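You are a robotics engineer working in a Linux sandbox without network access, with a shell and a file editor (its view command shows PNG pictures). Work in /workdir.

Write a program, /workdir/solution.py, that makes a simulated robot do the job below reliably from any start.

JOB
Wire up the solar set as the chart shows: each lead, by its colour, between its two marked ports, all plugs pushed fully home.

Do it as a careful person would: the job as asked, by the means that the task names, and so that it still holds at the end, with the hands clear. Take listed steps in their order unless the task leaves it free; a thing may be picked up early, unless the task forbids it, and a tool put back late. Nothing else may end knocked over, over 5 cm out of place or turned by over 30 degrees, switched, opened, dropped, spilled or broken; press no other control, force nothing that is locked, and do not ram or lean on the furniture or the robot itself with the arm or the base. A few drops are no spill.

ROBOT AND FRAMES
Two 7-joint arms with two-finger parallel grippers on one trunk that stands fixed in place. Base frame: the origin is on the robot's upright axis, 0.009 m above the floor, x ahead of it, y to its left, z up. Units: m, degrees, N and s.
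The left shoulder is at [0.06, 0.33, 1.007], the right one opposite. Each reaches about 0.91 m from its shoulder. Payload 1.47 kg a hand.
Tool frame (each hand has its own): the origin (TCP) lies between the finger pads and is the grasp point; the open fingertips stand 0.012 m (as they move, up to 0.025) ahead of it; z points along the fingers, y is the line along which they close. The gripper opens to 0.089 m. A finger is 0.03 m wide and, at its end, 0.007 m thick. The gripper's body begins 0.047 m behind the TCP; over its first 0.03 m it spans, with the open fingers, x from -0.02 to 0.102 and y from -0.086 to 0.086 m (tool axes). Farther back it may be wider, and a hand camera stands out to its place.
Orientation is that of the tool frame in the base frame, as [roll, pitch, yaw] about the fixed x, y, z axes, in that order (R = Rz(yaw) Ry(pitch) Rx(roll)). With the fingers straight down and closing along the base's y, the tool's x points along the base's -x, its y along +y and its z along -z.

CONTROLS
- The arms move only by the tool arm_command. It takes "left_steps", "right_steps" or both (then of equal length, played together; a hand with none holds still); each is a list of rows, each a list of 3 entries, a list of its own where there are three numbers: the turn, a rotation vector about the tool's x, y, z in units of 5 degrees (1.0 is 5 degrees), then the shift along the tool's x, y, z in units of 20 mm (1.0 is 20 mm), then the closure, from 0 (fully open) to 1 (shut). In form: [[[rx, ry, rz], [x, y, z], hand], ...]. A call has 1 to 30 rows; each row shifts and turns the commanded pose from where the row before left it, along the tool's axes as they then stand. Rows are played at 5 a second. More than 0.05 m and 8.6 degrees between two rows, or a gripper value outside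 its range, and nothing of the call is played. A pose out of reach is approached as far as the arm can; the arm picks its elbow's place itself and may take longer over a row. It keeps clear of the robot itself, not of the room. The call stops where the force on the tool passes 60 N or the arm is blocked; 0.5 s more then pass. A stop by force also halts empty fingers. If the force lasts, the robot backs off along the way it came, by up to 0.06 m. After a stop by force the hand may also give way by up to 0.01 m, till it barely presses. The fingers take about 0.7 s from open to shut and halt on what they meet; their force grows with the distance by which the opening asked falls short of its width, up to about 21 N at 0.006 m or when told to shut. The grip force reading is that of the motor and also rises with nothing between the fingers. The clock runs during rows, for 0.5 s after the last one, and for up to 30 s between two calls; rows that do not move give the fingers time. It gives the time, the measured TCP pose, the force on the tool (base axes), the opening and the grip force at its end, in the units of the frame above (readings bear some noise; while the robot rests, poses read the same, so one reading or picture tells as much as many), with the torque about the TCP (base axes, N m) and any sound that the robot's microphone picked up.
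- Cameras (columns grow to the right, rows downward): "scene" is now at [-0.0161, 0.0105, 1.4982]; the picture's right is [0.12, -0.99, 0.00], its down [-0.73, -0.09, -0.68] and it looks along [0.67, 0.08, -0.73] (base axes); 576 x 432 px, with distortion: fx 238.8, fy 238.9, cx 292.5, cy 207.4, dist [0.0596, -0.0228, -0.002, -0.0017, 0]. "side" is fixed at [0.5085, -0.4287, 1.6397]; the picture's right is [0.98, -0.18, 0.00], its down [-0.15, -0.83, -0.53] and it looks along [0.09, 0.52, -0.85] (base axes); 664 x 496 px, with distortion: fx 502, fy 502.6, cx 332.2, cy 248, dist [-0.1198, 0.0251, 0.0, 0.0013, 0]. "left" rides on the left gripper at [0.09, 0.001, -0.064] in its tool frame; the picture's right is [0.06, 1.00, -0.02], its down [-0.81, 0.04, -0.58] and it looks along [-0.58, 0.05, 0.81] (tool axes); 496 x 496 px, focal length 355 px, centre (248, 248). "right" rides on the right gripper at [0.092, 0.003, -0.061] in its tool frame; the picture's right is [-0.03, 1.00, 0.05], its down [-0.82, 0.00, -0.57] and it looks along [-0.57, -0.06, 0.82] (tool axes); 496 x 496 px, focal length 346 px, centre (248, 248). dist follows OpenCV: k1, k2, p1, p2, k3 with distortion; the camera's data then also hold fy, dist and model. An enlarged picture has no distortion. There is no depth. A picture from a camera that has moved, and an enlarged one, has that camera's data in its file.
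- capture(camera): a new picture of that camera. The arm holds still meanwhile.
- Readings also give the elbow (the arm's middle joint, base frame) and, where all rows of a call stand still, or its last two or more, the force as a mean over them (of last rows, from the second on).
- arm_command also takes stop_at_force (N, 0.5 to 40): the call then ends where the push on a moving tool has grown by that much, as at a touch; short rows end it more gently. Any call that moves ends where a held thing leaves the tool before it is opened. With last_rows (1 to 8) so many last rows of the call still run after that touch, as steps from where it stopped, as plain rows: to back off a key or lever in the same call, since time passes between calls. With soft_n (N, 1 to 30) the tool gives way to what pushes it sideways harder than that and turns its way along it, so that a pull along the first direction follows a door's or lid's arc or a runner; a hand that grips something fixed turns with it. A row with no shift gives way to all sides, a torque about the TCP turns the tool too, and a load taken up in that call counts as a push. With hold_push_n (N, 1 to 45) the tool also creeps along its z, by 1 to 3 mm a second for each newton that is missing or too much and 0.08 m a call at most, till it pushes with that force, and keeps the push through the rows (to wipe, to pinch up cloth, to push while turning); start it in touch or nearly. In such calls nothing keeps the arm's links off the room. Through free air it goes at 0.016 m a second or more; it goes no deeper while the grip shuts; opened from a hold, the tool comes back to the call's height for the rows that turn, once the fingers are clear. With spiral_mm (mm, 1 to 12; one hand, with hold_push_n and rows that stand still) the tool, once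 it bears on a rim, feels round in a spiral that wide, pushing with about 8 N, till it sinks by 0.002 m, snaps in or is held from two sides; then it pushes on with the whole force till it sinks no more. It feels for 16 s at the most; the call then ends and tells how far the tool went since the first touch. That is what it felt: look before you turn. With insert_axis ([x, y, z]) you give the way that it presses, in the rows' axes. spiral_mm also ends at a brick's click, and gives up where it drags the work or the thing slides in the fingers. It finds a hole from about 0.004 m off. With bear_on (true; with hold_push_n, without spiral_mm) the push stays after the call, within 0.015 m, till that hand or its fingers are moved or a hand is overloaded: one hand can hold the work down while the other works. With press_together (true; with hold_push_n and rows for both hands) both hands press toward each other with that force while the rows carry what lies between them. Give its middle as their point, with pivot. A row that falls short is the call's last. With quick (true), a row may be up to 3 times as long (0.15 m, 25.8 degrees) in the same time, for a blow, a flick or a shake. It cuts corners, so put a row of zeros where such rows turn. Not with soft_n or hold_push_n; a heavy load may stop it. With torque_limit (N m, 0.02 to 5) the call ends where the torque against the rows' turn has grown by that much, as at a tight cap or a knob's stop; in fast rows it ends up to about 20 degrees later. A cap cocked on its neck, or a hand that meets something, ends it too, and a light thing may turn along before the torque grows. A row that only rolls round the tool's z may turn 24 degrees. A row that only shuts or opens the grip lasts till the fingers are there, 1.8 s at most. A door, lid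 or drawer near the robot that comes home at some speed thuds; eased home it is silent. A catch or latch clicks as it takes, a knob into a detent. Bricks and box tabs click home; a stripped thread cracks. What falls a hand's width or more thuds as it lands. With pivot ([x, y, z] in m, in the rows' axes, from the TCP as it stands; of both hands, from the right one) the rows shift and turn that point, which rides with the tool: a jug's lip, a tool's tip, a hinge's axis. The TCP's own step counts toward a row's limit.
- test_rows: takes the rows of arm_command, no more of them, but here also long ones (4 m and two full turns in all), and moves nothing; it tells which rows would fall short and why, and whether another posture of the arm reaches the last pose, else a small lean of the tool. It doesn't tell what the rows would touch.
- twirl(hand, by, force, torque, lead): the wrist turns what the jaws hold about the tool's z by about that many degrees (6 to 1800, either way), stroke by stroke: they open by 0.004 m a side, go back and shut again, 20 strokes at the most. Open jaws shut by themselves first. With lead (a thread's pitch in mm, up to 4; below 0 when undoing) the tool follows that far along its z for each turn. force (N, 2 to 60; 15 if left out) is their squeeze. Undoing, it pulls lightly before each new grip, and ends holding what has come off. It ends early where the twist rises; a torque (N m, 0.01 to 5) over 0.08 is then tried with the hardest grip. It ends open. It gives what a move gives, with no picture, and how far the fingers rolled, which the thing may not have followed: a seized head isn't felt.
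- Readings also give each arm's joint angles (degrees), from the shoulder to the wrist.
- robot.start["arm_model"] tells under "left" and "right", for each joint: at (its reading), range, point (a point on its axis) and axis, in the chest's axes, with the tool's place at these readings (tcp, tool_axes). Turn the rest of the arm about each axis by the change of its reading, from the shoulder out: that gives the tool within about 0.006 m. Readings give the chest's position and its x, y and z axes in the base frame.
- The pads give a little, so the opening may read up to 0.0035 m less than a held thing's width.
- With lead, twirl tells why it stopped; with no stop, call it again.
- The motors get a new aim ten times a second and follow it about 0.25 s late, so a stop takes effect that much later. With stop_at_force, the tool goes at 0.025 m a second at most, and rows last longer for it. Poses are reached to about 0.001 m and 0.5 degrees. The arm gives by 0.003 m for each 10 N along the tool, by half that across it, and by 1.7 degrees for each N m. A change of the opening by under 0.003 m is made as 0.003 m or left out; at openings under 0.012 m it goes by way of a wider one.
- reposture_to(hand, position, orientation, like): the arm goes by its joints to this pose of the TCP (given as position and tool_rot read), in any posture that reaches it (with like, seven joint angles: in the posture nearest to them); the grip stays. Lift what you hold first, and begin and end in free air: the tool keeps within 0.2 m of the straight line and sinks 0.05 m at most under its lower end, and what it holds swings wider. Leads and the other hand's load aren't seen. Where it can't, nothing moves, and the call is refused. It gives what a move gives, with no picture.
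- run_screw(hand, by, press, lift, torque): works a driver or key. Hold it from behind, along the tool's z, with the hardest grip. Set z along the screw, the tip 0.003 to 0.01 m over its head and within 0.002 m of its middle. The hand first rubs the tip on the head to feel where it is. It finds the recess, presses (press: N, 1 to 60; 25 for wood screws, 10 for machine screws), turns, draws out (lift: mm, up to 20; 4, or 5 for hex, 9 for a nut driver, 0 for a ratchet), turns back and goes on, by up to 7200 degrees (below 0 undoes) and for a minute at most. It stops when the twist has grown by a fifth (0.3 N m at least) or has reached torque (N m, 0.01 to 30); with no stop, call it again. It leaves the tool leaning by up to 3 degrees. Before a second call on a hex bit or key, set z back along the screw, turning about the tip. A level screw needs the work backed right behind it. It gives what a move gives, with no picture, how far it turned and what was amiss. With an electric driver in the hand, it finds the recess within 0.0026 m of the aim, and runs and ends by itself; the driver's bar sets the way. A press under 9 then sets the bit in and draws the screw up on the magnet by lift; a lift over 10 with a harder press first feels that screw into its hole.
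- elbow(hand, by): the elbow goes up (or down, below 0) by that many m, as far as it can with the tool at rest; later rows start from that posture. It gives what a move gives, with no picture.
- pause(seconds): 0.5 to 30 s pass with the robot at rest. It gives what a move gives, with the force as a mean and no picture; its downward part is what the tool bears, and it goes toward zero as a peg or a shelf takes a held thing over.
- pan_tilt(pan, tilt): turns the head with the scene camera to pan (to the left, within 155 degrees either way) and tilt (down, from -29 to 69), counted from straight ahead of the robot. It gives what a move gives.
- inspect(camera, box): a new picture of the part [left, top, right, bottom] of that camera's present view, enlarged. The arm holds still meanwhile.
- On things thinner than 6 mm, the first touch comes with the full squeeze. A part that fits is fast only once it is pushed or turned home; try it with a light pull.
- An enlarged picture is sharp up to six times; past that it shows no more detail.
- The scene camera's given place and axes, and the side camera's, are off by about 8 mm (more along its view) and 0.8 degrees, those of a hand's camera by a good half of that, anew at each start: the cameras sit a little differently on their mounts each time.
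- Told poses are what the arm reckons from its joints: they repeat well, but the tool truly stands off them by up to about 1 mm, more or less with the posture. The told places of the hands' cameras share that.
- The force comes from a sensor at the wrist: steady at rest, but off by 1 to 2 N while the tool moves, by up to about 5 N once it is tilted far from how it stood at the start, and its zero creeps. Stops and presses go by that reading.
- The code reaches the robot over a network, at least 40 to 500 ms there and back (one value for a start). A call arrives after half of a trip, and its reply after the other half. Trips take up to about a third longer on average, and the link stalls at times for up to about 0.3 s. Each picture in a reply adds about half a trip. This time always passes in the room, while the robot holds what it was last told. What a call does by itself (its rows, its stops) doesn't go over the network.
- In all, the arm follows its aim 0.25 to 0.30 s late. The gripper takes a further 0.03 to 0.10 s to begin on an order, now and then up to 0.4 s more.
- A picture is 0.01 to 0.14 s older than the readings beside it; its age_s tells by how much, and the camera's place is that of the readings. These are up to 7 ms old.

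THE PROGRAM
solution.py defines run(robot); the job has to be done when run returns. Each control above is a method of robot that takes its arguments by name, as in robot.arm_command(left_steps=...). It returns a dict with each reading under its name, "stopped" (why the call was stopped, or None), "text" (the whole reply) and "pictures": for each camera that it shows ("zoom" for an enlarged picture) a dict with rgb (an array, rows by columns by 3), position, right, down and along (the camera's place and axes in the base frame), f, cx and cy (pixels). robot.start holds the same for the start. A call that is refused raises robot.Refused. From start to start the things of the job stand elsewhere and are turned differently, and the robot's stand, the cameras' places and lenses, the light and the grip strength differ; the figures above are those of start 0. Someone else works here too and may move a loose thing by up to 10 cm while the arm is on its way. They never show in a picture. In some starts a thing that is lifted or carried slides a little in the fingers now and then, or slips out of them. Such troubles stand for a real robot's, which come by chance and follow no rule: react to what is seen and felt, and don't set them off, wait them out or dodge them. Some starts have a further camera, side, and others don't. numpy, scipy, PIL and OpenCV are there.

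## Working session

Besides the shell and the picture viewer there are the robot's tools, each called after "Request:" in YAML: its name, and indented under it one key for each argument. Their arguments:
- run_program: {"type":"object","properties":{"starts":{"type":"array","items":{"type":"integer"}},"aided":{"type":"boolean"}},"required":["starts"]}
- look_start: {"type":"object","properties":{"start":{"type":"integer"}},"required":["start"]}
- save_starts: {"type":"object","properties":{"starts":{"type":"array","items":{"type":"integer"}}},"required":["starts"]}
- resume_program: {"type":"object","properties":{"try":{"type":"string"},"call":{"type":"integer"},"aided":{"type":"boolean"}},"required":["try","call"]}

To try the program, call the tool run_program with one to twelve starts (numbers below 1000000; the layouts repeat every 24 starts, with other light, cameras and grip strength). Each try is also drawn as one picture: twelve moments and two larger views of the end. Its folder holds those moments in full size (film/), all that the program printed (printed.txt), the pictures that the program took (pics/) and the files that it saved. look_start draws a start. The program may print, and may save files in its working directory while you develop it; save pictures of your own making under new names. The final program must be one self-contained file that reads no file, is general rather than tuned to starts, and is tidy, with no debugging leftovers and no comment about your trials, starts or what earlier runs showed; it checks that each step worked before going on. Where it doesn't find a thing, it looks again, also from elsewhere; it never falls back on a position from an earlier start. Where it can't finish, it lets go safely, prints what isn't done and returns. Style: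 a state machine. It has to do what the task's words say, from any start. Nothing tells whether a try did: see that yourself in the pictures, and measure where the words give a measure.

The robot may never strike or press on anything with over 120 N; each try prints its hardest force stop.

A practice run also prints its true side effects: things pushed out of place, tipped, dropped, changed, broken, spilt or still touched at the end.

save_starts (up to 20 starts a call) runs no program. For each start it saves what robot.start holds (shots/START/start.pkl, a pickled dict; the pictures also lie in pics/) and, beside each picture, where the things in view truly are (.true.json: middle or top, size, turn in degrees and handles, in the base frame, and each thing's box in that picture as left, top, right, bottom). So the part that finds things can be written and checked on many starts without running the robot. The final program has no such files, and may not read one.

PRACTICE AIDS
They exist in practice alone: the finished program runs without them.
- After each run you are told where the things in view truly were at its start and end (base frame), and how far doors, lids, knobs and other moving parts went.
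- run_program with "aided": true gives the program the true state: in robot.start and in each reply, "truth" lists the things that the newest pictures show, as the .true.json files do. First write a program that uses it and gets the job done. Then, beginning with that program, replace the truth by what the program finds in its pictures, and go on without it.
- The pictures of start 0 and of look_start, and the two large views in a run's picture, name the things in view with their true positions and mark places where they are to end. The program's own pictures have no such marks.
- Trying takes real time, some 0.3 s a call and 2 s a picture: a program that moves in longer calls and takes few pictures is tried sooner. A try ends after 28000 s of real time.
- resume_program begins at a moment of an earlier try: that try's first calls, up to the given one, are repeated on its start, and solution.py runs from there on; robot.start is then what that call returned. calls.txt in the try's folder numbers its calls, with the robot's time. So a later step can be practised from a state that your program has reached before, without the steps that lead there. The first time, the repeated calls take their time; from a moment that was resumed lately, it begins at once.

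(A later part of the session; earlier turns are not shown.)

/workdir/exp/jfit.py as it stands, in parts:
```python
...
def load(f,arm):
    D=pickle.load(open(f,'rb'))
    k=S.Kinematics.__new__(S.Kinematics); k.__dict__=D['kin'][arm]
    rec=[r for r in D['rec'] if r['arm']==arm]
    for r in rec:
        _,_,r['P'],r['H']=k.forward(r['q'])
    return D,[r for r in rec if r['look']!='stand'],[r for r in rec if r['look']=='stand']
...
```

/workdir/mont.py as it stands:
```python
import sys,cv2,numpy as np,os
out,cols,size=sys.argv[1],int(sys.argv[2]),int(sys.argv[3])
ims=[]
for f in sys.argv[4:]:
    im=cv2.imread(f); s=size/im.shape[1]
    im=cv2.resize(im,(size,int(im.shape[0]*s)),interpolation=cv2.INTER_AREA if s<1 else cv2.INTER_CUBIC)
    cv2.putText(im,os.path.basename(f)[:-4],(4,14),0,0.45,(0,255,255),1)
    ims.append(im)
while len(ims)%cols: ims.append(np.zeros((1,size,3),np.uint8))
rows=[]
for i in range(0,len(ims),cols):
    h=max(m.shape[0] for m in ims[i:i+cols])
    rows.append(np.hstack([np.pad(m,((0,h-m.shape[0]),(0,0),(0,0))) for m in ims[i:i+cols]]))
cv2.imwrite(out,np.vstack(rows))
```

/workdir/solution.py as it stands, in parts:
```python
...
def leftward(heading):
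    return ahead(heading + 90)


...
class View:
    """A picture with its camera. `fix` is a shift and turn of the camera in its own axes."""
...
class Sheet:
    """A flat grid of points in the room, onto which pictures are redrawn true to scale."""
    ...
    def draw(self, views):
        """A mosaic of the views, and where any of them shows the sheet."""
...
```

```bash
cd /workdir && ls runs/047_start116 | grep -v "^d[0-9]\|^snap_"; grep -n "SOLAR" runs/047_start116/log.txt | grep ">>" | head -3; awk '/>> take_plug.*CONTROLLER SOLAR/{p=1} p' runs/047_start116/log.txt | cut -c1-200 | grep -v "pic \|choose\|>> next_check" | head -120; grep CONSOL runs/047_start116/steps.txt | cut -c1-700
```

```text
calls.txt
film
film.png
give.txt
log.txt
pics
ports.pkl
printed.txt
solution.py
steps.txt
222:[841] >> take_plug ('SOLAR PANEL OUT', 'left')
242:[908] >> take_plug ('CHARGE CONTROLLER SOLAR', 'left')
285:[1094] >> take_plug ('CHARGE CONTROLLER SOLAR', 'left')
[908] >> take_plug ('CHARGE CONTROLLER SOLAR', 'left')
[921] touch 0.1879 0.7414 [0.5 0.5 0.5] True
[924] hold 0.0 0.0129 -0.3758 -2
[924] width 0.0129 0.0135 0.0285 1.0 [0.6 0.4 0. ] 0.0 0.0 False
[924] >> carry_plug 
[932] hold 0.15 0.0129 -0.6757 -2
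[932] >> line_up 
[932] aside round 0.06 -0.16 -0.6757
[932] >> push_plug 
[948] push [-29.9  -3.4   2.2] []
[949] pushed 2.2787 []
[950] hold -0.9 0.0129 -0.6802 -2
[957] >> check_plug 
[965] gap CHARGE CONTROLLER SOLAR True 144.0 3.1071 False
[965] >> press_plug 
[973] boot 0.0129 [0.6 0.5 0. ]
[980] push [-30.2  -2.6   0.8] []
[982] pressed [ 1.0306  0.3765 -0.4274] []
[989] >> check_plug 
[997] gap CHARGE CONTROLLER SOLAR True 144.0 3.1856 False
[997] >> press_plug 
[1006] boot 0.0031 [-0.7  0.5  0.3]
[1006] pressed [-0.8591  0.4914 -0.9402] []
[1013] >> check_plug 
[1023] gap CHARGE CONTROLLER SOLAR True 144.0 3.0926 False
[1023] >> press_plug 
[1032] boot 0.0055 [1.  0.1 0.1]
[1049] MSG left ['stopped in row 2 (left hand): the arm was blocked; the commanded pose is now the measured one'] [0.6509 0.3967 0.7832] [-0.7  0.4  0. ] 0.0055
[1049] STOP {} [0.6509 0.3967 0.7832] [-0.7  0.4  0. ] stopped in row 2 (left hand): the arm was blocked; the commanded pose 
[1049] push [-1.7  0.3 -0.1] []
[1050] pressed [ 5.5359  0.582  -5.1764] []
[1057] >> check_plug 
[1066] gap CHARGE CONTROLLER SOLAR True 144.0 2.5154 False
[1066] >> pull_plug 
[1075] boot 0.0133 [ 0.4 -0.1  0.1]
[1075] SETBACK the yellow plug does not go home in CHARGE CONTROLLER SOLAR 
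[1075] >> recover 
[1090] >> survey 
[1094] >> measure_port 
[1094] >> take_plug ('CHARGE CONTROLLER SOLAR', 'left')
[1110] touch 0.1808 0.7414 [0.5 0.2 0.7] True
[1113] hold -0.3 0.0129 -0.2246 -2
[1113] width 0.0129 0.0137 0.0288 1.0 [0.3 0.3 0.5] 0.0 0.0 False
[1113] >> carry_plug 
[1119] hold -0.15 0.0129 -0.5253 -2
[1119] >> line_up 
[1119] aside round 0.08 -0.88 -0.5253
[1119] >> push_plug 
[1135] push [-29.8  -4.4   2.8] []
[1137] pushed 0.9187 []
[1138] hold -2.85 0.0129 -0.2133 2
[1145] >> check_plug 
[1154] gap CHARGE CONTROLLER SOLAR True 144.0 3.7954 False
[1154] >> press_plug 
[1162] boot 0.0133 [0.3 0.1 0.2]
[1172] push [-26.3   0.   -3.2] []
[1174] pressed [9.1621 0.7112 1.2089] []
[1181] >> check_plug 
[1189] gap CHARGE CONTROLLER SOLAR True 144.0 2.7972 False
[1189] >> press_plug 
[1197] boot 0.0051 [ 0.6  0.7 -0.1]
[1214] MSG left ['stopped in row 2 (left hand): the arm was blocked; the commanded pose is now the measured one'] [0.6515 0.3965 0.7835] [-1.3  0.6  0.3] 0.0055
[1214] STOP {} [0.6515 0.3965 0.7835] [-1.3  0.6  0.3] stopped in row 2 (left hand): the arm was blocked; the commanded pose 
[1214] push [-1.9 -0.1  0.4] []
[1215] pressed [ 6.1292  0.3752 -4.8328] []
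[1223] >> check_plug 
[1231] gap CHARGE CONTROLLER SOLAR True 144.0 2.4467 False
[1231] >> press_plug 
[1239] boot 0.0062 [0.5 0.2 0.6]
[1252] push [-38.   -3.4  -6.1] ['heard: snap']
[1255] pressed [ 6.2899  0.6522 -5.502 ] ['heard: snap']
[1263] >> check_plug 
[1266] gap CHARGE CONTROLLER SOLAR True 137.0 -1.3576 True
[1266] >> survey 
[1271] >> check_plug 
[1282] gap SOLAR PANEL OUT True 140.0 0.072 False
[1282] >> check_plug 
[1290] gap CHARGE CONTROLLER BATTERY True 139.0 -0.2957 False
[1290] >> check_plug 
[1298] gap HOUSE BATTERY CHARGE True 139.0 -0.3158 False
[1298] >> check_plug 
[1306] gap HOUSE BATTERY FAN True 139.0 -0.2078 False
[1306] >> check_plug 
[1314] gap HOUSE BATTERY LAMP True 78.0 0.9233 False
[1314] >> press_plug 
[1323] boot 0.0133 [ 0.2 -0.2 -0.2]
[1331] push [-29.9  -3.7   0.6] []
[1333] pressed [3.9457 0.391  0.6246] []
[1339] >> check_plug 
[1348] gap HOUSE BATTERY LAMP True 113.0 0.3141 False
[1348] >> check_plug 
[1358] gap WEATHER RADIO POWER True 122.0 0.0977 False
[1358] >> check_plug 
[1360] MSG left ['left hand out of reach, approached as far as the arm can: row 6 (row 6: the arm is stretched; short by 0.008 m and 0.0 degrees)'] [ 0.6064 -0.1002  0.8815] [0.4 0.3 0.3] 0.0889
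[1378] gap HOUSE BATTERY USB True 34.0 -0.0081 False
[1378] >> check_plug 
[1387] gap CAMP LANTERN POWER True 140.0 0.097 False
[1387] >> check_plug 
[1396] gap CABIN FAN POWER True 141.0 0.2107 False
[1396] >> survey 
[1404] >> check_plug 
[1416] gap HOUSE BATTERY CHARGE True 138.0 -0.4743 False
[1416] >> check_plug 
[1424] gap HOUSE BATTERY FAN True 139.0 -0.0814 False
[1424] >> survey 
[1430] >> finish 
[1430] END [1, 2, 2, 1, 2, 1, 2, 2, 1, 1] [1, 1, 1, 1, 1, 1, 1, 1, 1, 1] 59.1691
[938] CONSOL d: 8.0/1N(0.5,0.0|0,-0) 7.5/5N(0.7,0.1|0,-2) 6.4/6N(0.0,1.4|1,-1) 5.5/8N(-0.3,2.0|1,-0) 5.4/11N(-0.3,2.1|1,-1) 4.8/12N(-0.1,1.9|0,-0) 4.4/18N(-0.4,1.8|2,-2) 3.7/19N(-0.4,1.9|1,-1) 2.7/24N(-0.6,2.0|0,-0) 2.3/30N(-0.4,1.7|1,-2)
[973] CONSOL d: 2.8/10N(0.0,0.0|1,-3) 2.7/14N(-0.0,0.2|1,-3) 2.8/18N(0.0,-0.1|2,-3) 2.7/22N(-0.0,0.1|1,-2) 2.6/25N(-0.2,0.1|1,-0) 2.1/30N(0.0,-0.1|0,-1)
[1006] CONSOL d:
[1032] CONSOL d: 2.6/9N(0.0,0.0|0,-1) 2.6/11N(-0.3,0.1|-0,-0) 2.5/15N(-0.2,0.1|-0,-0) 2.4/19N(-0.4,0.3|-1,0) 2.1/24N(-0.8,0.1|-1,-0) 1.1/26N(-0.8,-0.3|-2,0) 0.6/31N(-1.1,-0.2|-1,1) 0.4/34N(-1.2,-0.3|-1,2) -0.3/35N(-1.0,-1.3|-1,4) -0.6/38N(-1.0,-1.4|-1,3) -0.7/42N(-1.1,-1.5|-1,1) -0.8/42N(-1.0,-1.8|-0,1) -0.8/43N(-1.1,-1.8|0,1) -1.0/41N(-1.2,-1.9|-0,2) -2.2/39N(-0.7,-3.5|-2,5) -2.5/2N(-0.9,-4.6|-0,0)
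[1124] CONSOL d: 7.9/2N(0.2,-0.4|1,-1) 7.8/6N(0.3,-0.2|1,-1) 7.4/7N(0.5,0.7|1,-1) 6.9/9N(-0.0,1.1|1,-1) 6.6/14N(-0.4,1.3|1,-3) 4.9/15N(-0.7,2.9|2,-4) 4.9/18N(-0.3,2.9|1,-3) 3.8/21N(-0.4,2.5|1,-4) 3.5/25N(-0.5,2.8|1,-4) 3.2/29N(-0.8,2.5|1,-4) 0.9/30N(-0.6,2.1|2,-3)
[1162] CONSOL d: 4.7/11N(0.0,0.0|1,-4) 4.7/14N(0.1,0.0|0,-3) 4.6/16N(-0.0,0.0|1,-2) 4.2/19N(0.4,-0.5|1,-1) 3.9/23N(0.1,-0.2|-0,-0) 3.8/27N(0.1,-0.4|0,-0) 1.8/30N(0.3,-0.3|-1,1) -0.6/30N(0.2,-0.2|-1,2) -5.3/26N(0.4,0.5|-2,3)
[1197] CONSOL d: 2.6/9N(0.0,0.0|1,-2) 2.5/13N(-0.0,-0.1|1,-2) 2.5/15N(-0.0,-0.4|-1,-0) 2.5/19N(-0.1,-0.3|-0,-1) 2.4/22N(-0.3,0.2|-1,0) 0.9/26N(-0.8,0.1|-2,1) 0.1/29N(-0.9,0.0|-1,1) -0.8/32N(-1.1,-0.5|-2,2) -1.0/36N(-1.0,-0.6|-1,1) -1.0/41N(-1.1,-0.5|-0,0) -1.1/40N(-1.2,-0.7|-0,0) -1.2/42N(-1.1,-0.8|1,-1) -2.0/38N(-1.2,-1.8|-0,3) -2.9/39N(-0.9,-2.6|0,3) -3.2/39N(-1.0,-2.9|0,2) -3.3/2N(-1.3,-4.4|-0,-0)
[1239] CONSOL d: 1.8/9N(0.0,0.0|0,-1) 1.8/12N(0.0,0.0|0,0) 1.7/16N(-0.1,0.4|1,0) 1.7/19N(-0.1,0.3|-0,-0) 1.5/23N(-0.1,0.4|0,1) 0.3/26N(-0.2,-0.1|-1,2) -0.6/29N(-0.7,-0.1|-1,3) -1.4/34N(-0.9,-0.6|-1,3) -1.6/36N(-0.9,-0.7|-0,3) -1.8/41N(-1.2,-0.8|1,2) -3.3/38N(-1.1,-1.7|-1,5)* -3.5/38N(-0.2,-2.6|-0,5)*
```

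```bash
cd /workdir && cat at.py; python3 mont.py /tmp/m.png 5 330 $(python3 at.py 047_start116 920 1270 | tr ' ' '\n' | grep zoom | head -30); cat runs/047_start116/steps.txt | head -11 | cut -c1-420
```

```text
# usage: python3 at.py RUN t0 t1 : the program's pictures between two times
import sys,glob
r,a,b=sys.argv[1],float(sys.argv[2]),float(sys.argv[3])
T=[float(l.split()[1]) for l in open(f'/workdir/runs/{r}/calls.txt') if l.split()[3] in('inspect','capture')]
P=sorted((f for f in glob.glob(f'/workdir/runs/{r}/pics/*.png') if '/000_' not in f),key=lambda f:int(f.split('/')[-1].split('_')[0]))
assert len(T)==len(P),(len(T),len(P))
print(' '.join(p for t,p in zip(T,P) if a<=t<=b))

[175] BATLAM d: 8.4/2N(0.2,0.3|0,-0) 7.2/4N(0.1,-0.1|-1,-1) 6.4/6N(0.4,-0.1|0,-0) 6.0/8N(0.4,0.0|0,-0) 5.3/11N(0.3,0.0|-0,-0) 4.8/12N(0.4,0.1|-0,0) 4.3/15N(0.0,-0.3|-1,-1) 3.9/16N(0.1,0.0|-0,1) 0.8/15N(0.3,-0.6|1,2)* 0.0/15N(0.3,-0.4|1,3)*
[409] RADPOW c: 6.2/2N(-0.4,-0.3|0,-0) 5.2/4N(-0.4,-0.0|-0,-0) 4.8/9N(-0.8,-0.1|-1,-1) 4.1/11N(-0.7,-0.2|-2,-2) 3.1/11N(0.4,-0.4|-1,-1) 3.0/14N(0.1,-0.3|-1,-1) -0.0/10N(0.1,-0.1|1,0)* -1.0/14N(0.2,-0.4|0,-1)*
[480] BATUSB a: 7.9/3N(0.6,-0.4|1,-1) 7.1/4N(0.6,-0.2|1,-0) 6.7/7N(0.5,-0.4|1,-2) 5.6/10N(0.5,-0.4|1,-2) 5.6/10N(0.7,-0.6|0,-1) 5.0/11N(0.7,-0.3|-0,-0) 3.0/11N(0.7,-0.3|-1,0) 0.5/9N(0.2,-0.5|-2,2)* 0.2/13N(0.5,-0.5|-2,1)*
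[553] LANPOW d: 8.8/2N(-0.4,-0.9|-1,-0) 8.0/5N(-0.8,-0.5|-1,0) 6.4/7N(0.0,-0.0|-1,-1) 5.8/9N(-0.3,-0.1|-1,-1) 5.1/11N(-0.4,0.1|-2,-1) 4.7/13N(-0.3,-0.1|-2,-1) 4.0/16N(-0.1,0.3|-2,-1) 1.7/13N(-0.4,-0.2|-3,0)* 0.1/15N(-0.1,0.1|-3,-0)*
[611] FANPOW d: 8.6/2N(-0.7,-1.1|0,0) 7.2/4N(0.1,-0.4|1,-0) 6.2/7N(-0.2,-0.3|-1,-1) 5.7/9N(-0.4,-0.1|0,-1) 4.9/12N(-0.1,0.2|0,-2) 4.3/12N(-0.5,-0.0|-1,-0) 2.1/13N(-0.4,-0.1|-1,-0) 0.2/13N(-0.2,0.1|-2,-0)* 0.1/16N(-0.4,-0.1|-2,0)*
[684] BATFAN d: 8.4/2N(0.6,-0.5|1,-0) 7.4/4N(0.2,-0.5|1,-0) 7.2/9N(-0.3,-0.5|-1,-2) 5.6/7N(-0.2,0.3|0,0) 5.0/9N(-0.1,0.7|1,0) 4.6/12N(-0.3,0.5|1,1) 4.0/14N(-0.3,0.6|1,-0) 3.5/16N(-0.3,0.7|1,0) 0.9/14N(-0.4,0.9|2,1)* -0.5/15N(-0.3,0.3|2,2)*
[750] BATCHA d: 8.1/3N(-0.5,-0.6|0,-0) 7.1/5N(-0.2,-0.2|-0,0) 6.5/6N(-0.1,-0.0|-0,1) 6.2/8N(-0.3,-0.4|-0,2) 5.2/11N(-0.2,-0.2|-1,2) 4.7/13N(-0.0,-0.0|-1,1) 3.9/17N(0.1,-0.1|-2,1) 2.3/14N(-0.0,-0.3|0,2) 0.6/15N(-0.3,-0.2|1,4)* 0.1/20N(-0.3,-0.1|-1,2)*
[814] CONBAT d: 8.2/3N(0.1,-0.6|-1,-0) 7.5/5N(-0.1,-0.3|0,0) 6.4/5N(-0.4,0.1|1,1) 5.7/8N(-0.3,0.1|1,1) 4.7/12N(-0.4,0.4|1,0) 4.2/13N(-0.5,0.5|2,1) 2.0/12N(-0.3,-0.1|1,2) 0.9/12N(-0.1,-0.0|2,3)* 0.1/15N(-0.3,0.4|1,4)*
[871] PANOUT d: 8.2/3N(0.5,-0.4|-0,-1) 6.7/5N(-0.4,0.2|-0,-0) 6.5/7N(-0.3,0.0|-0,-0) 5.6/9N(-0.1,0.0|-2,-1) 4.6/13N(-0.5,0.0|-1,-1) 3.4/12N(-0.3,0.3|-1,1) 1.5/13N(-0.2,0.0|-1,2)* 0.5/14N(-0.2,0.1|-2,1)*
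[938] CONSOL d: 8.0/1N(0.5,0.0|0,-0) 7.5/5N(0.7,0.1|0,-2) 6.4/6N(0.0,1.4|1,-1) 5.5/8N(-0.3,2.0|1,-0) 5.4/11N(-0.3,2.1|1,-1) 4.8/12N(-0.1,1.9|0,-0) 4.4/18N(-0.4,1.8|2,-2) 3.7/19N(-0.4,1.9|1,-1) 2.7/24N(-0.6,2.0|0,-0) 2.3/30N(-0.4,1.7|1,-2)
```

View /tmp/m.png

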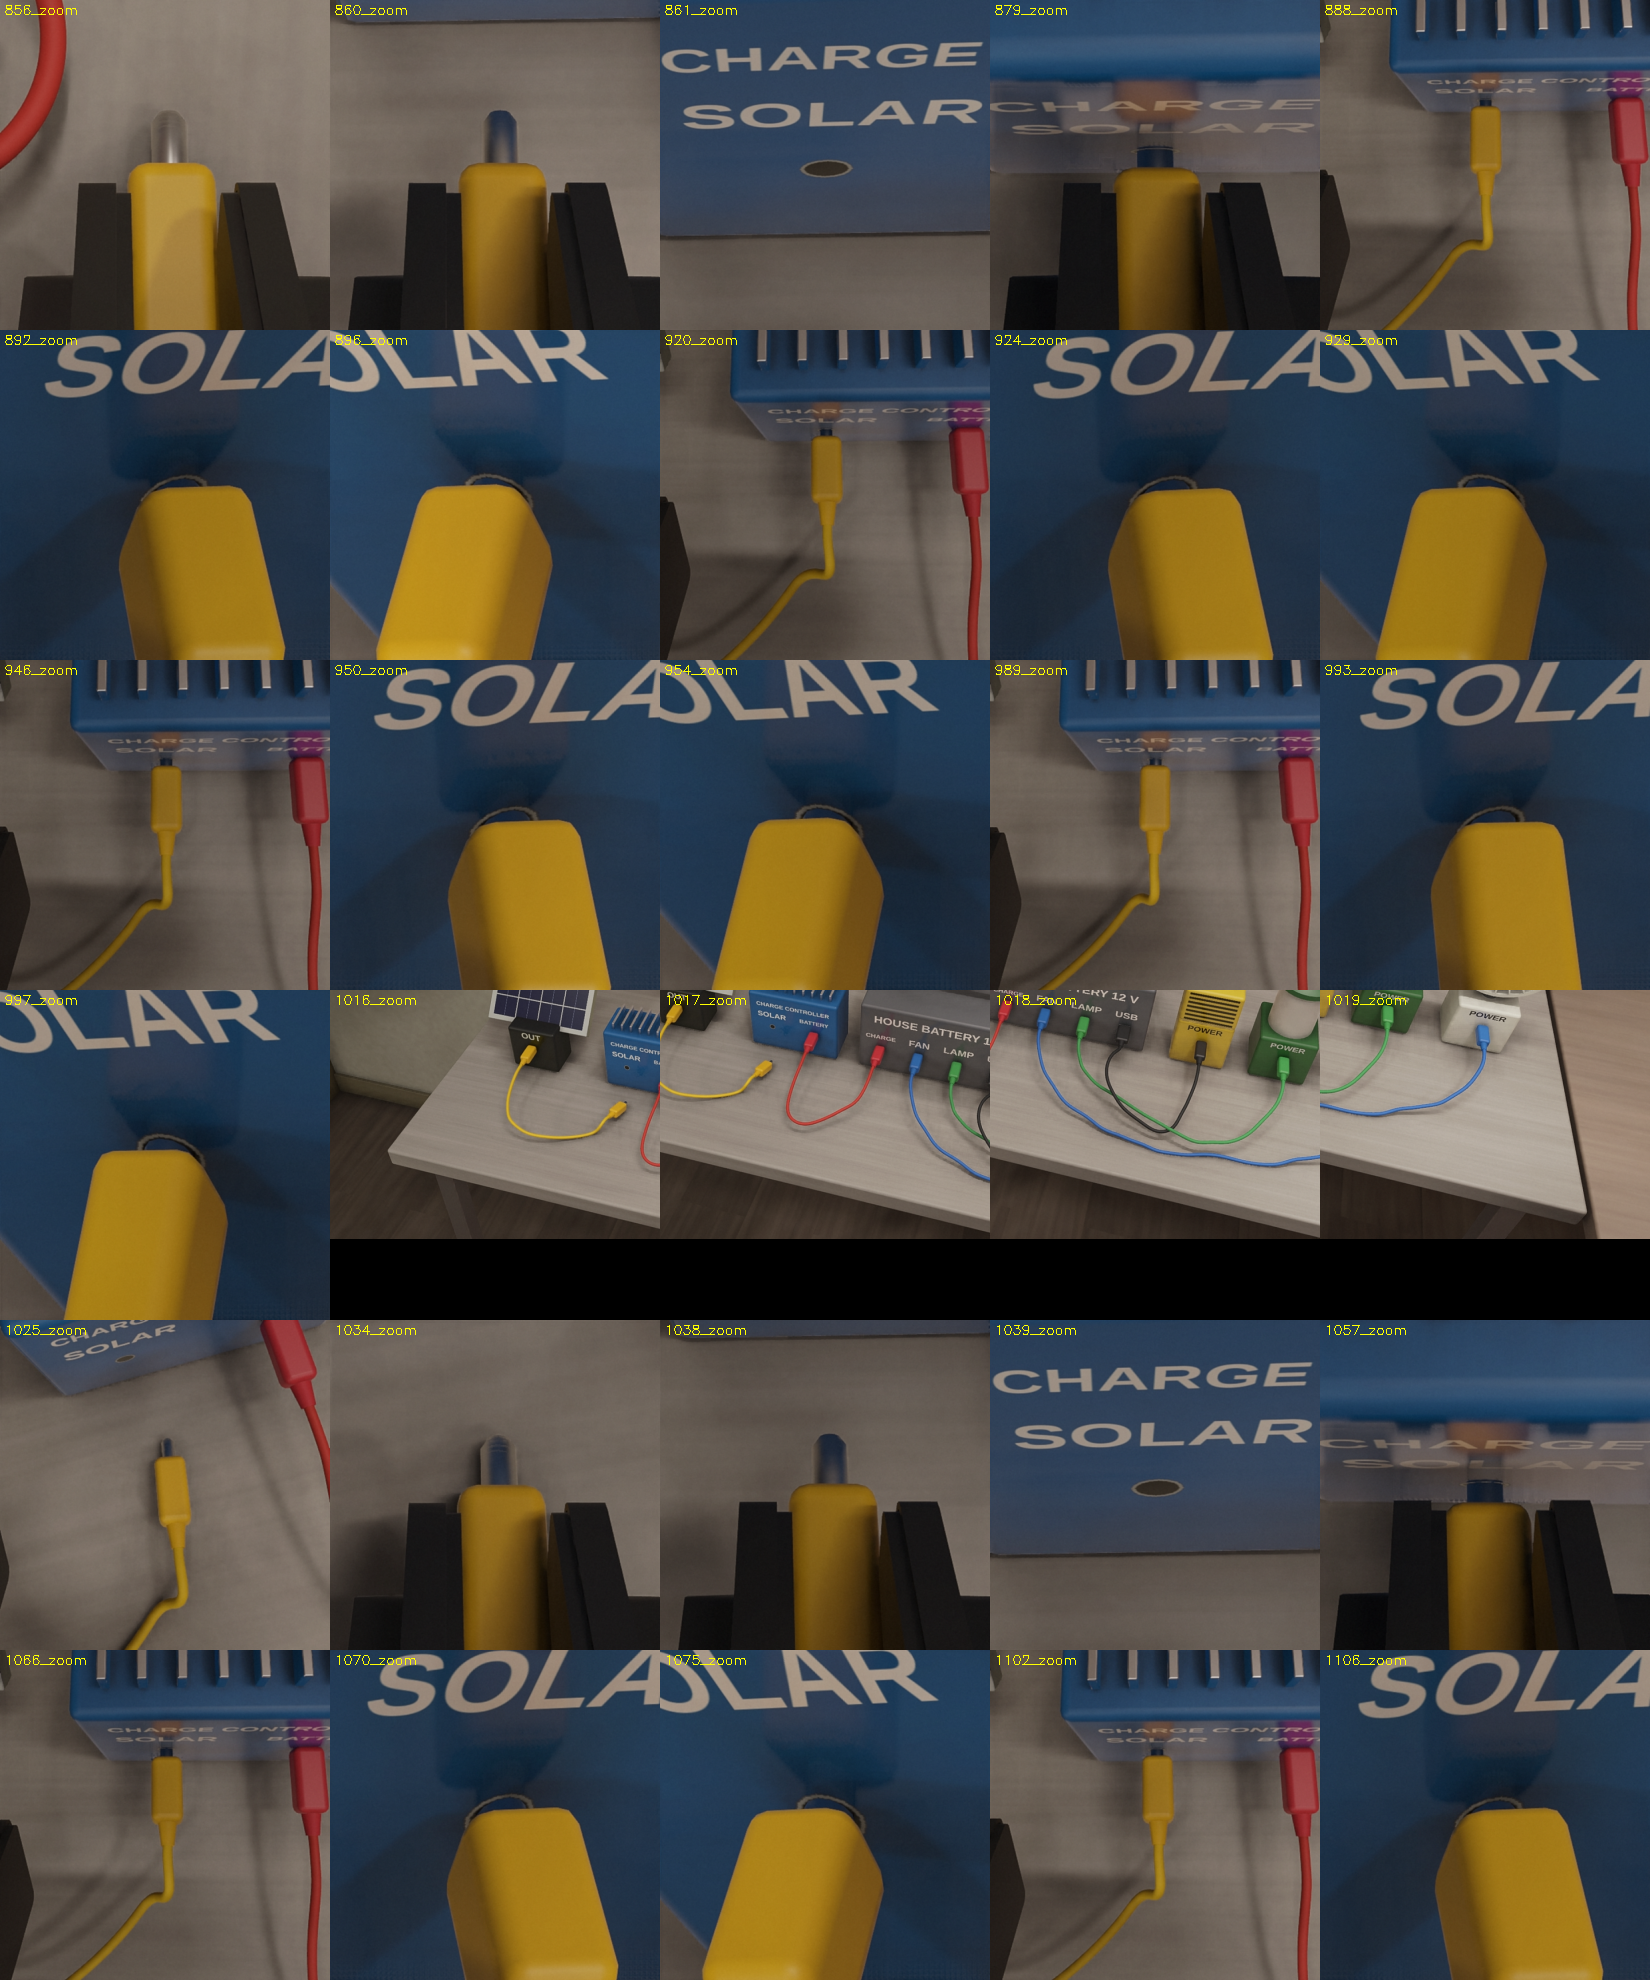

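```bash
cd /workdir && sed -n 139,330p src/20_robot.py; cat > /tmp/a.py <<'E'
import glob,re,numpy as np
for r in sorted(glob.glob('/workdir/runs/04[3-7]_start*/steps.txt')):
    for l in open(r):
        m=re.findall(r'(-?[\d.]+)/(-?\d+)N\((-?[\d.]+),(-?[\d.]+)\|(-?\d+),(-?\d+)\)(\*?)',l)
        if not m: continue
        a=np.array([[float(x) for x in k[:6]]+[k[6]=='*'] for k in m])
        pre=a[a[:,6]==0]
        if len(pre) and pre[:,1].max()>21 and a[0,0]>5: print(r[14:-10],l[:l.index(':')],'max',pre[:,1].max(),'gap',a[0,0],pre[-1,0],'lat,z',pre[-1,2:4],'snap',a[-1,6])
E
python3 /tmp/a.py
```

```text
class Arm:
    """One arm: keeps the commanded pose and turns wanted poses into rows."""

    def __init__(self, robot, name):
        self.robot, self.name = robot, name
        self.side = 1 if name == 'left' else -1
        self.kinematics = Kinematics(robot.start, name)
        self.joint_errors = np.zeros(7)     # by which the joints stand off their readings
        self.heard = []
        self.take(robot.start)
        self.aim, self.aim_axes = self.position, self.axes
        self.closure = float(np.clip(1 - self.width / FULL_OPENING, 0, 1))
        self.camera = HandCamera(robot, self)
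        self.parked = False

    def take(self, reply):
        self.position = np.array(reply[self.name + '_position'], float)
        self.axes = Rotation.from_euler('xyz', reply[self.name + '_tool_rot'], degrees=True).as_matrix()
        self.force = np.array(reply[self.name + '_force'], float)
        self.width = reply[self.name + '_width']
        self.angles = np.radians(reply[self.name + '_joint angles'])
        self.stopped = reply.get('stopped') or ('the arm leant' if 'leant on' in reply['text'] else None)
        self.fell_short = 'out of reach' in reply['text']
        self.steady = False
        self.heard += [line for line in reply['text'].splitlines() if line.startswith('heard')]
        DBG.reply(self, reply)  # DBG

    def heard_snap(self):
        """Whether a plug has snapped home, and none has popped out since."""
        sounds = re.findall('snap|click|pop', ' '.join(self.heard))
        return bool(sounds) and sounds[-1] != 'pop'

    def as_told(self, point):
        """Where a point of the room lies by this arm's own reckoning, in its present posture."""
        return point - self.joint_errors @ self.kinematics.levers(self.angles, point)

    def wrist_at(self, position, axes):
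        """About where the wrist's joint comes to be at a pose, if the arm keeps its posture."""
        joints = self.kinematics.forward(self.angles)[2]
        aside = np.cross(self.axes[:, 2], np.cross(joints[5] - joints[6], self.axes[:, 2]))
        aside = unit(np.cross(axes[:, 2], np.cross(aside, axes[:, 2])))
        return position - axes[:, 2] * self.kinematics.hand_length + aside * self.kinematics.wrist_offset

    def rows(self, poses, stride, twist):
        """Rows along straight lines through the poses, and the pose at the end of each row."""
        rows, ends = [], []
        position, axes = self.aim, self.aim_axes
        for goal, goal_axes in poses:
            turn = turn_between(axes, goal_axes)
            count = int(np.ceil(max(np.linalg.norm(goal - position) / stride, np.linalg.norm(turn) / twist, 0.1)))
            shift = (goal - position) / count
            for _ in range(count):
                rows.append([floats(turn / count / 5), floats(axes.T @ shift / 0.02), self.closure])
                position = position + shift
                axes = axes @ Rotation.from_rotvec(turn / count, degrees=True).as_matrix()
                ends.append((position, axes))
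        return rows, ends

    def can_follow(self, poses):
        rows = next(rows for scale in itertools.count(1)
                    for rows in self.rows(poses, 0.04 * scale, 8 * scale)[:1] if len(rows) <= 30)
        try:
            reply = self.robot.test_rows(**{self.name + '_steps': rows})
        except self.robot.Refused:
            return False
        if 'fall short' in reply['text']: DBG.log('test_rows', reply['text'])  # DBG
        return 'fall short' not in reply['text']

    def follow(self, poses, stride=0.04, twist=8.0, **options):
        """Moves through the poses; tells whether it got to the end without a stop."""
        self.parked = False
        rows, ends = self.rows(poses, stride, twist)
        for first in range(0, len(rows), 30):
            way = [(self.aim, self.aim_axes)] + ends[first:first + 30]
            self.take(self.robot.arm_command(**{self.name + '_steps': rows[first:first + 30]}, **options))
            if self.stopped and (options.get('stop_at_force', 99) > 3.5 or 'limit' in self.stopped): DBG.log('STOP', options, self.position, self.force, self.stopped[:70])  # DBG
            if 'the measured one' in (self.stopped or '') or (
                    self.fell_short and np.linalg.norm(way[-1][0] - self.position) > 3 * MM):
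                self.aim, self.aim_axes = self.position, self.axes
                return False
            if self.stopped:
                self.aim, self.aim_axes = self.nearest_on(way)
                return False
            self.aim, self.aim_axes = way[-1]
        return True

    def nearest_on(self, way):
        """Where a stop has left the commanded pose: on the way, as far along as the tool got."""
        best = (4 * MM, self.position, self.axes)
        for (start, start_axes), (end, end_axes) in zip(way, way[1:]):
            turn = turn_between(start_axes, end_axes)
            line = np.append(end - start, turn * MM)
            here = np.append(self.position - start, turn_between(start_axes, self.axes) * MM)
            share = np.clip(here @ line / max(line @ line, 1e-12), 0, 1)
            miss = np.linalg.norm(here - share * line)
            if miss < best[0]:
                best = (miss, start + share * (end - start),
                        start_axes @ Rotation.from_rotvec(turn * share, degrees=True).as_matrix())
        return best[1:]

    def move(self, position, axes=None, **options):
        return self.follow([(position, self.aim_axes if axes is None else axes)], **options)

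    def settle(self, position, tolerance=0.4 * MM):
        """Trims away what the last move has left between the tool and a position close by."""
        for _ in range(3):
            error = position - self.position
            if not tolerance < np.linalg.norm(error) < 0.01:
                break
            self.move(self.aim + error)

    def push(self, direction, enough):
        """Presses in a direction, step by step, until well past a snap or `enough(force, gain)`, and eases off again.

        The arm also gives way sideways under the push; each step makes up for that, so that the force stays straight
        and a plug can find its socket. Gives the place that the tool got to."""
        unloaded, slack, axes = self.force, self.aim - self.position, self.axes
        start = last = self.position
        sideways = np.eye(3) - np.outer(direction, direction)
        self.heard.clear()
        going, steps_past_snap = self.move(self.aim + direction * 4.5 * MM, stride=1.5 * MM), 0
        for _ in range(20):
            load, give, snapped = unloaded - self.force, self.aim - self.position - slack, self.heard_snap()
            force = load @ direction
            DBG.step(self, direction, unloaded, give)  # DBG
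            if not going or enough(force, (self.position - last) @ direction):
                break
            last = self.position
            step = 3 * MM if 18 < force < 30 and not snapped else 2 * MM
            relief = -SIDEWAYS_GIVE * sideways @ load
            forecast = (sideways @ give + relief) * step / max(give @ direction, 2.5 * MM)
            drift = sideways @ (self.position - start)
            going = self.move(self.aim + direction * step + (relief + 0.8 * forecast) * (force > 2) - 0.4 * drift,
                              self.aim_axes @ self.axes.T @ axes, stride=1.6 * MM)
            steps_past_snap += snapped
            if steps_past_snap == 2:
                break
        reached = self.position
        DBG.log('push', self.force - unloaded, self.heard)  # DBG
        self.move(reached + direction * 0.5 * MM, axes, stride=3 * MM)
        return reached

    def set_opening(self, width):
        self.closure = float(np.clip(1 - width / FULL_OPENING, 0, 1))
        self.move(self.aim)

    def rest(self):
        self.take(self.robot.pause(seconds=0.5))
        self.steady = True

    def reposture(self, position, axes):
        angles = self.kinematics.elbow_up_angles(position, axes)
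        if angles is None:
            return False
        try:
            self.take(self.robot.reposture_to(
                hand=self.name, position=floats(position), like=floats(angles),
                orientation=floats(Rotation.from_matrix(axes).as_euler('xyz', degrees=True))))
        except self.robot.Refused:
            return False
        self.parked = False
        self.aim, self.aim_axes = (self.position, self.axes) if self.stopped else (position, axes)
        return not self.stopped
043_start74 [1208] CONBAT d max 40.0 gap 7.8 0.8 lat,z [0.  0.1] snap 0.0
043_start79 [654] CONSOL d max 37.0 gap 8.0 0.5 lat,z [0.1 0.1] snap 1.0
043_start79 [1148] PANOUT d max 36.0 gap 8.7 1.9 lat,z [ 0.1 -2.1] snap 1.0
043_start88 [1039] CONSOL d max 45.0 gap 7.6 3.3 lat,z [0.3 2.9] snap 0.0
043_start89 [518] BATUSB a max 33.0 gap 7.7 0.5 lat,z [-0.4  0.2] snap 1.0
043_start92 [298] CONSOL d max 46.0 gap 8.0 3.0 lat,z [-0.7  1.5] snap 0.0
043_start92 [861] CONBAT d max 45.0 gap 6.8 2.5 lat,z [-0.1  1.9] snap 0.0
045_start93 [1159] CONSOL d max 45.0 gap 7.6 -2.0 lat,z [0.8 2.5] snap 0.0
046_start93 [663] CONBAT d max 39.0 gap 6.4 -4.5 lat,z [0.4 5.8] snap 0.0
046_start98 [501] CONBAT d max 45.0 gap 7.9 2.4 lat,z [0.4 1.2] snap 0.0
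047_start112 [857] LANPOW d max 22.0 gap 7.9 3.6 lat,z [0.2 0.7] snap 1.0
047_start112 [1027] BATFAN d max 22.0 gap 8.4 3.9 lat,z [-0.6  0.2] snap 1.0
047_start112 [1317] CONBAT d max 30.0 gap 7.5 4.0 lat,z [ 0.1 -0.1] snap 0.0
047_start116 [938] CONSOL d max 30.0 gap 8.0 2.3 lat,z [-0.4  1.7] snap 0.0
047_start116 [1124] CONSOL d max 30.0 gap 7.9 0.9 lat,z [-0.6  2.1] snap 0.0
047_start82 [942] BATUSB a max 30.0 gap 8.2 5.7 lat,z [0.8 0.1] snap 0.0
047_start82 [1057] BATUSB a max 34.0 gap 8.3 7.7 lat,z [0.8 0. ] snap 0.0
047_start82 [1148] BATUSB a max 32.0 gap 8.0 5.8 lat,z [ 1.1 -0.2] snap 0.0
047_start82 [1180] BATUSB a max 32.0 gap 8.5 5.6 lat,z [ 0.5 -0.8] snap 0.0
047_start82 [1276] BATUSB a max 34.0 gap 7.9 5.9 lat,z [1.3 0.1] snap 0.0
047_start82 [1627] BATUSB a max 32.0 gap 7.9 5.5 lat,z [1.1 0.2] snap 0.0
047_start82 [1873] BATUSB a max 22.0 gap 8.1 2.2 lat,z [ 0.  -0.1] snap 1.0
047_start82 [2307] RADPOW c max 32.0 gap 7.5 7.1 lat,z [-0.1  0.1] snap 0.0
047_start97 [1191] CONSOL d max 29.0 gap 7.9 -3.2 lat,z [0.4 1.6] snap 0.0
```

```bash
cd /workdir && cat > /tmp/a.py <<'E'
import glob,re,numpy as np,collections
pair=dict(PANOUT='CONSOL',CONBAT='BATCHA',BATFAN='FANPOW',BATLAM='LANPOW',BATUSB='RADPOW'); pair.update({v:k for k,v in pair.items()})
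Z=collections.defaultdict(list)
for r in sorted(glob.glob('/workdir/runs/04[3-7]_start*/steps.txt')):
    done=set()
    for l in open(r):
        m=re.findall(r'(-?[\d.]+)/(-?\d+)N\((-?[\d.]+),(-?[\d.]+)\|(-?\d+),(-?\d+)\)(\*?)',l)
        if not m: continue
        a=np.array([[float(x) for x in k[:6]]+[k[6]=='*'] for k in m]); n=l.split()[1]
        if n in done or a[0,0]<5: continue
        done.add(n)
        k=min(4,len(a)-1); pre=a[a[:,6]==0]
        Z[n,pair[n] in done].append((a[k,3],a[-1,6],pre[:,1].max()))
for k in sorted(Z):
    a=np.array(Z[k]); print(k,len(a),'z %.2f sd %.2f'%(a[:,0].mean(),a[:,0].std()),'nosnap',int((a[:,1]==0).sum()),'F med %.0f'%np.median(a[:,2]), 'odd:',[(z,int(s),int(f)) for z,s,f in a.tolist() if abs(z)>1.1 or not s or f>22])
E
python3 /tmp/a.py
```

```text
('BATCHA', False) 30 z 0.26 sd 0.42 nosnap 0 F med 13 odd: [(1.2, 1, 17)]
('BATCHA', True) 10 z 0.06 sd 0.76 nosnap 0 F med 15 odd: [(-1.6, 1, 7)]
('BATFAN', False) 10 z -0.00 sd 0.35 nosnap 0 F med 12 odd: []
('BATFAN', True) 29 z 0.26 sd 0.44 nosnap 0 F med 13 odd: []
('BATLAM', False) 24 z 0.23 sd 0.47 nosnap 0 F med 16 odd: [(1.8, 1, 8)]
('BATLAM', True) 17 z 0.32 sd 0.49 nosnap 0 F med 15 odd: []
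('BATUSB', False) 21 z 0.04 sd 0.48 nosnap 1 F med 11 odd: [(0.3, 0, 15)]
('BATUSB', True) 20 z 0.07 sd 0.51 nosnap 1 F med 12 odd: [(1.3, 1, 33), (0.4, 0, 30)]
('CONBAT', False) 10 z 0.49 sd 0.91 nosnap 2 F med 18 odd: [(0.1, 0, 19), (2.9, 0, 39)]
('CONBAT', True) 30 z 0.23 sd 0.58 nosnap 4 F med 14 odd: [(0.3, 0, 40), (1.2, 1, 9), (-0.4, 0, 20), (1.5, 0, 45), (-0.7, 0, 17), (1.2, 1, 19)]
('CONSOL', False) 8 z 0.73 sd 0.54 nosnap 1 F med 16 odd: [(0.6, 1, 37), (1.6, 0, 46), (1.3, 1, 11)]
('CONSOL', True) 33 z 0.35 sd 0.77 nosnap 4 F med 14 odd: [(1.2, 1, 11), (3.1, 0, 45), (1.5, 1, 17), (1.3, 0, 45), (2.1, 0, 30), (0.1, 0, 16)]
('FANPOW', False) 29 z 0.12 sd 0.47 nosnap 2 F med 13 odd: [(0.6, 0, 12), (1.3, 1, 19), (-0.5, 0, 17)]
('FANPOW', True) 10 z -0.04 sd 0.37 nosnap 1 F med 14 odd: [(-0.1, 0, 12)]
('LANPOW', False) 17 z 0.08 sd 0.50 nosnap 2 F med 14 odd: [(-0.8, 0, 11), (0.3, 0, 15)]
('LANPOW', True) 24 z 0.18 sd 0.50 nosnap 0 F med 15 odd: [(1.2, 1, 15), (-1.3, 1, 7)]
('PANOUT', False) 33 z 0.09 sd 0.58 nosnap 0 F med 13 odd: [(-1.8, 1, 12)]
('PANOUT', True) 8 z 0.44 sd 0.65 nosnap 1 F med 12 odd: [(-1.0, 0, 11), (1.2, 1, 14)]
('RADPOW', False) 20 z 0.11 sd 0.48 nosnap 2 F med 12 odd: [(-1.0, 0, 10), (0.9, 0, 15)]
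('RADPOW', True) 21 z -0.10 sd 0.61 nosnap 4 F med 11 odd: [(-2.1, 0, 10), (-0.8, 0, 9), (0.3, 0, 16), (-0.6, 0, 9)]
```

```bash
cd /workdir && cat > exp/moved.py <<'E'
# shift of each port's marking in the head's surveys over a run
import sys,glob,json,pickle,numpy as np,cv2
sys.path.insert(0,'/workdir')
import solution as S, dev
for r in sys.argv[1:]:
    R='/workdir/runs/'+r; info=pickle.load(open(R+'/ports.pkl','rb')); h=info['heading']
    T=[float(l.split()[1]) for l in open(R+'/calls.txt') if l.split()[3] in('inspect','capture')]
    P=sorted((f for f in glob.glob(R+'/pics/*.png') if '/000_' not in f),key=lambda f:int(f.split('/')[-1].split('_')[0]))
    ref=None; print(r)
    for k,(t,f) in enumerate(zip(T,P)):
        if 'scene' in f and t>60 and k+4<len(P):
            V=[S.View(dev.load(g)) for g in P[k+1:k+5]]
            ims=[S.Sheet(p[2]+S.UP*0.026,-S.leftward(h),-S.UP,0.05,0.03,0.0003).draw(V)[0].mean(-1) for p in info['ports']]
            ref=ref or ims; out=[]
            for a,b in zip(ref,ims):
                (dx,dy),_=cv2.phaseCorrelate(a-a.mean(),b-b.mean(),cv2.createHanningWindow(a.shape[::-1],cv2.CV_32F)); out.append('%4.1f,%4.1f'%(dx*.3,-dy*.3))
            print('%5d'%t,' | '.join(out))
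E
python3 exp/moved.py 047_start116 046_start93 2>&1 | tail -60
```

```text
047_start116
  135  0.0, 0.0 |  0.0,-0.0 | -0.0, 0.0 | -0.0,-0.0 | -0.0,-0.0 |  0.0, 0.0 | -0.0,-0.0 |  0.0,-0.0 | -0.0, 0.0 |  0.0,-0.0
  204  0.0, 0.1 |  0.0, 0.1 |  0.0, 0.0 | -0.0, 0.1 |  0.0,-0.0 |  0.0,-0.0 | -0.0, 0.0 |  0.0, 0.0 |  0.0,-0.0 | -0.0, 0.0
  245 -0.1, 0.0 |  0.0, 0.0 | -0.0, 0.0 | -0.0, 0.0 |  0.0,-0.0 |  0.0, 0.0 | -0.0,-0.0 | -0.0,-0.0 | -0.0,-0.0 | -0.0, 0.0
  285 -0.1, 0.0 |  0.0, 0.0 | -0.0,-0.0 | -0.0, 0.0 | -0.0,-0.0 |  0.0, 0.0 | -0.0,-0.0 | -0.0, 0.0 | -0.0,-0.0 |  0.0,-0.1
  325 -0.0, 0.0 | -0.0, 0.0 |  0.0, 0.0 | -0.0, 0.1 |  0.0,-0.0 |  0.0,-0.0 | -0.0,-0.1 |  0.0,-0.1 |  0.1,-0.1 |  0.0, 0.0
  362 -0.1,-0.0 | -0.0, 0.0 | -0.0,-0.0 | -0.0,-0.0 | -0.0,-0.1 | -0.0,-0.0 | -0.0,-0.1 |  0.0,-0.1 |  0.1,-0.1 | -0.0, 0.0
  434  0.0,-0.0 | -0.1, 0.0 | -0.0,-0.1 | -0.0,-0.0 |  0.0, 0.0 |  0.0, 0.0 | -0.0, 0.0 | -0.0,-0.0 |  0.0, 0.0 |  0.0,-0.0
  514 -0.0, 0.1 |  0.1, 0.0 | -0.0, 0.0 | -0.1,-0.0 | -0.0,-0.0 | -0.0,-0.0 | -0.0,-0.1 |  0.1,-0.1 |  0.0,-0.1 |  0.1, 0.0
  580 -0.0, 0.0 |  0.0, 0.0 |  0.1, 0.0 | -0.0, 0.0 | -0.1,-0.1 | -0.1,-0.0 | -0.0,-0.1 |  0.1,-0.0 | -0.0,-0.1 |  0.1, 0.0
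  639 -0.0, 0.0 |  0.1, 0.0 |  0.1, 0.0 | -0.0, 0.0 |  0.2,-0.0 | -0.0,-0.0 | -0.0,-0.0 | -0.0, 0.0 | -0.0,-0.0 |  0.0, 0.0
  712 -0.2, 0.0 | -0.0, 0.0 | -0.0,-0.0 | -0.0,-0.0 | -0.0,-0.0 | -0.0,-0.0 | -0.0,-0.0 |  0.0, 0.0 |  0.0, 0.0 |  0.0,-0.1
  777  0.0,-0.0 |  0.0, 0.0 |  0.0, 0.0 | -0.0, 0.0 |  0.0, 0.0 |  0.0,-0.0 | -0.1,-0.0 |  0.0,-0.0 |  0.0,-0.1 | -0.0, 0.0
  841 -0.1, 0.0 |  0.1, 0.0 |  0.0, 0.0 | -0.0, 0.0 |  0.0,-0.0 |  0.0,-0.0 | -0.0,-0.0 |  0.0, 0.0 | -0.0,-0.0 | -0.0, 0.0
  898 -0.1, 0.0 |  0.1, 0.0 |  0.0, 0.0 | -0.0, 0.0 |  0.0,-0.0 |  0.0,-0.0 | -0.0,-0.1 |  0.0,-0.1 |  0.0,-0.2 | -0.0,-0.0
 1094 -0.0,-0.1 |  0.0, 0.0 | -0.0,-0.1 | -0.0,-0.1 | -0.0,-0.1 | -0.0,-0.0 | -0.0,-0.1 |  0.0,-0.1 |  0.0,-0.1 | -0.0, 0.0
 1270  0.0,-0.0 |  0.0, 0.0 |  0.0, 0.0 | -0.0, 0.1 |  0.0,-0.0 |  0.0,-0.0 | -0.1, 0.1 | -0.1, 0.0 | -0.1, 0.0 | -0.0,-0.0
 1403 -0.1, 0.0 |  0.0, 0.0 | -0.0,-0.1 | -0.0,-0.1 | -0.0,-0.1 | -0.0,-0.0 | -0.1,-0.1 |  0.1,-0.0 |  0.0,-0.1 |  0.0, 0.0
 1430 -0.1, 0.0 |  0.1, 0.0 |  0.0, 0.0 | -0.0, 0.0 |  0.0,-0.0 |  0.0,-0.0 | -0.0,-0.0 | -0.0, 0.0 | -0.0,-0.0 |  0.0, 0.0
046_start93
  149  0.0, 0.0 |  0.0, 0.0 | -0.0,-0.0 |  0.0, 0.0 |  0.0,-0.0 | -0.0,-0.0 | -0.0, 0.0 | -0.0, 0.0 | -0.0, 0.0 | -0.0, 0.0
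  194 -0.0,-0.0 | -0.0,-0.0 |  0.0,-0.0 |  0.0,-0.0 |  0.0,-0.0 | -0.0, 0.0 |  0.0,-0.0 |  0.0, 0.0 |  0.0, 0.0 |  0.0, 0.0
  242 -0.1, 0.0 | -0.0, 0.0 | -0.0, 0.0 | -0.0,-0.0 | -0.0,-0.0 | -0.0,-0.0 |  0.0, 0.0 |  0.0, 0.0 | -0.0, 0.0 | -0.0, 0.0
  289 -0.1, 0.0 | -0.0,-0.0 | -0.0,-0.0 | -0.0, 0.0 |  0.0,-0.0 | -0.0, 0.0 |  0.0, 0.0 | -0.0,-0.0 | -0.0, 0.0 | -0.0, 0.0
  335  0.1, 0.1 |  0.0, 0.1 | -0.0,-0.0 | -0.0,-0.0 | -0.0,-0.0 | -0.0, 0.0 | -0.0,-0.0 |  0.0, 0.0 |  0.0, 0.0 | -0.0,-0.0
  414 -0.1, 0.0 | -0.0, 0.0 | -0.0,-0.0 | -0.0,-0.0 | -0.0,-0.0 | -0.0,-0.0 |  0.0,-0.0 | -0.0, 0.0 |  0.0, 0.0 |  0.0,-0.0
  430 -0.1, 0.0 | -0.0, 0.0 | -0.0,-0.0 | -0.0,-0.0 | -0.0,-0.0 | -0.0,-0.0 |  0.0, 0.0 | -0.0, 0.0 |  0.0, 0.0 |  0.0, 0.0
  476 -0.1, 0.0 | -0.0,-0.0 | -0.0,-0.0 | -0.0,-0.0 | -0.0,-0.0 |  0.0,-0.0 |  0.0, 0.0 | -0.0, 0.0 | -0.0, 0.0 |  0.0, 0.0
  545 -0.1, 0.0 | -0.0, 0.0 | -0.0,-0.0 | -0.0,-0.0 | -0.0,-0.0 | -0.0,-0.0 | -0.0,-0.0 | -0.0, 0.0 |  0.0, 0.0 |  0.0, 0.0
  620 -0.1, 0.0 | -0.0,-0.0 | -0.0,-0.0 | -0.0,-0.0 | -0.0,-0.0 | -0.0, 0.0 | -0.0, 0.0 | -0.0, 0.0 |  0.0, 0.0 |  0.0, 0.0
  778 -0.0, 0.0 | -0.0, 0.0 | -0.0,-0.0 |  0.0,-0.0 | -0.0,-0.0 |  0.0,-0.0 | -0.0, 0.0 | -0.0, 0.0 | -0.0,-0.0 |  0.0, 0.0
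  819  0.0, 0.0 |  0.0, 0.0 | -0.0, 0.0 | -0.0,-0.0 | -0.0,-0.0 | -0.0,-0.0 |  0.0, 0.0 | -0.0,-0.0 |  0.0, 0.0 |  0.0,-0.0
  894 -0.1, 0.0 | -0.0, 0.0 | -0.0,-0.0 | -0.0,-0.0 |  0.0,-0.0 | -0.0,-0.0 | -0.0, 0.0 | -0.0,-0.0 | -0.0, 0.0 |  0.0, 0.0
  962 -0.1, 0.0 | -0.0, 0.0 | -0.0, 0.0 | -0.0,-0.0 | -0.0,-0.0 | -0.0, 0.0 | -0.0, 0.0 | -0.0,-0.0 | -0.0, 0.0 |  0.0,-0.0
 1010 -0.1, 0.0 | -0.0,-0.0 | -0.0,-0.0 | -0.0,-0.0 |  0.0,-0.0 | -0.0,-0.0 |  0.0, 0.0 | -0.0, 0.0 |  0.0, 0.0 |  0.0, 0.0
 1086 -0.1,-0.0 | -0.0,-0.0 | -0.0, 0.0 | -0.0,-0.0 | -0.0,-0.0 | -0.0, 0.0 | -0.0,-0.0 | -0.0, 0.0 |  0.0, 0.0 |  0.0, 0.0
 1166 -0.1, 0.0 | -0.0, 0.0 |  0.0, 0.0 |  0.0, 0.0 | -0.0, 0.0 |  0.0, 0.0 | -0.0, 0.0 | -0.0, 0.0 |  0.0, 0.0 |  0.0,-0.0
 1182 -0.1, 0.0 | -0.1, 0.0 | -0.0,-0.0 | -0.0,-0.0 | -0.0,-0.0 | -0.0,-0.0 | -0.0,-0.0 | -0.0,-0.0 |  0.0, 0.0 |  0.0, 0.0
 1267 -0.1,-0.0 | -0.0,-0.0 |  0.0,-0.0 |  0.0,-0.0 |  0.0,-0.0 |  0.0,-0.0 | -0.0, 0.0 | -0.0, 0.0 |  0.0, 0.0 |  0.0, 0.0
 1335 -0.1, 0.0 | -0.0, 0.0 | -0.0,-0.0 | -0.0,-0.0 | -0.0,-0.0 | -0.0, 0.0 | -0.0,-0.0 | -0.0, 0.0 | -0.0, 0.0 |  0.0, 0.0
 1452 -0.1, 0.0 | -0.0,-0.0 | -0.0,-0.0 | -0.0,-0.0 | -0.0,-0.0 | -0.0,-0.0 | -0.0,-0.0 | -0.0, 0.0 | -0.0, 0.0 |  0.0, 0.0
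```

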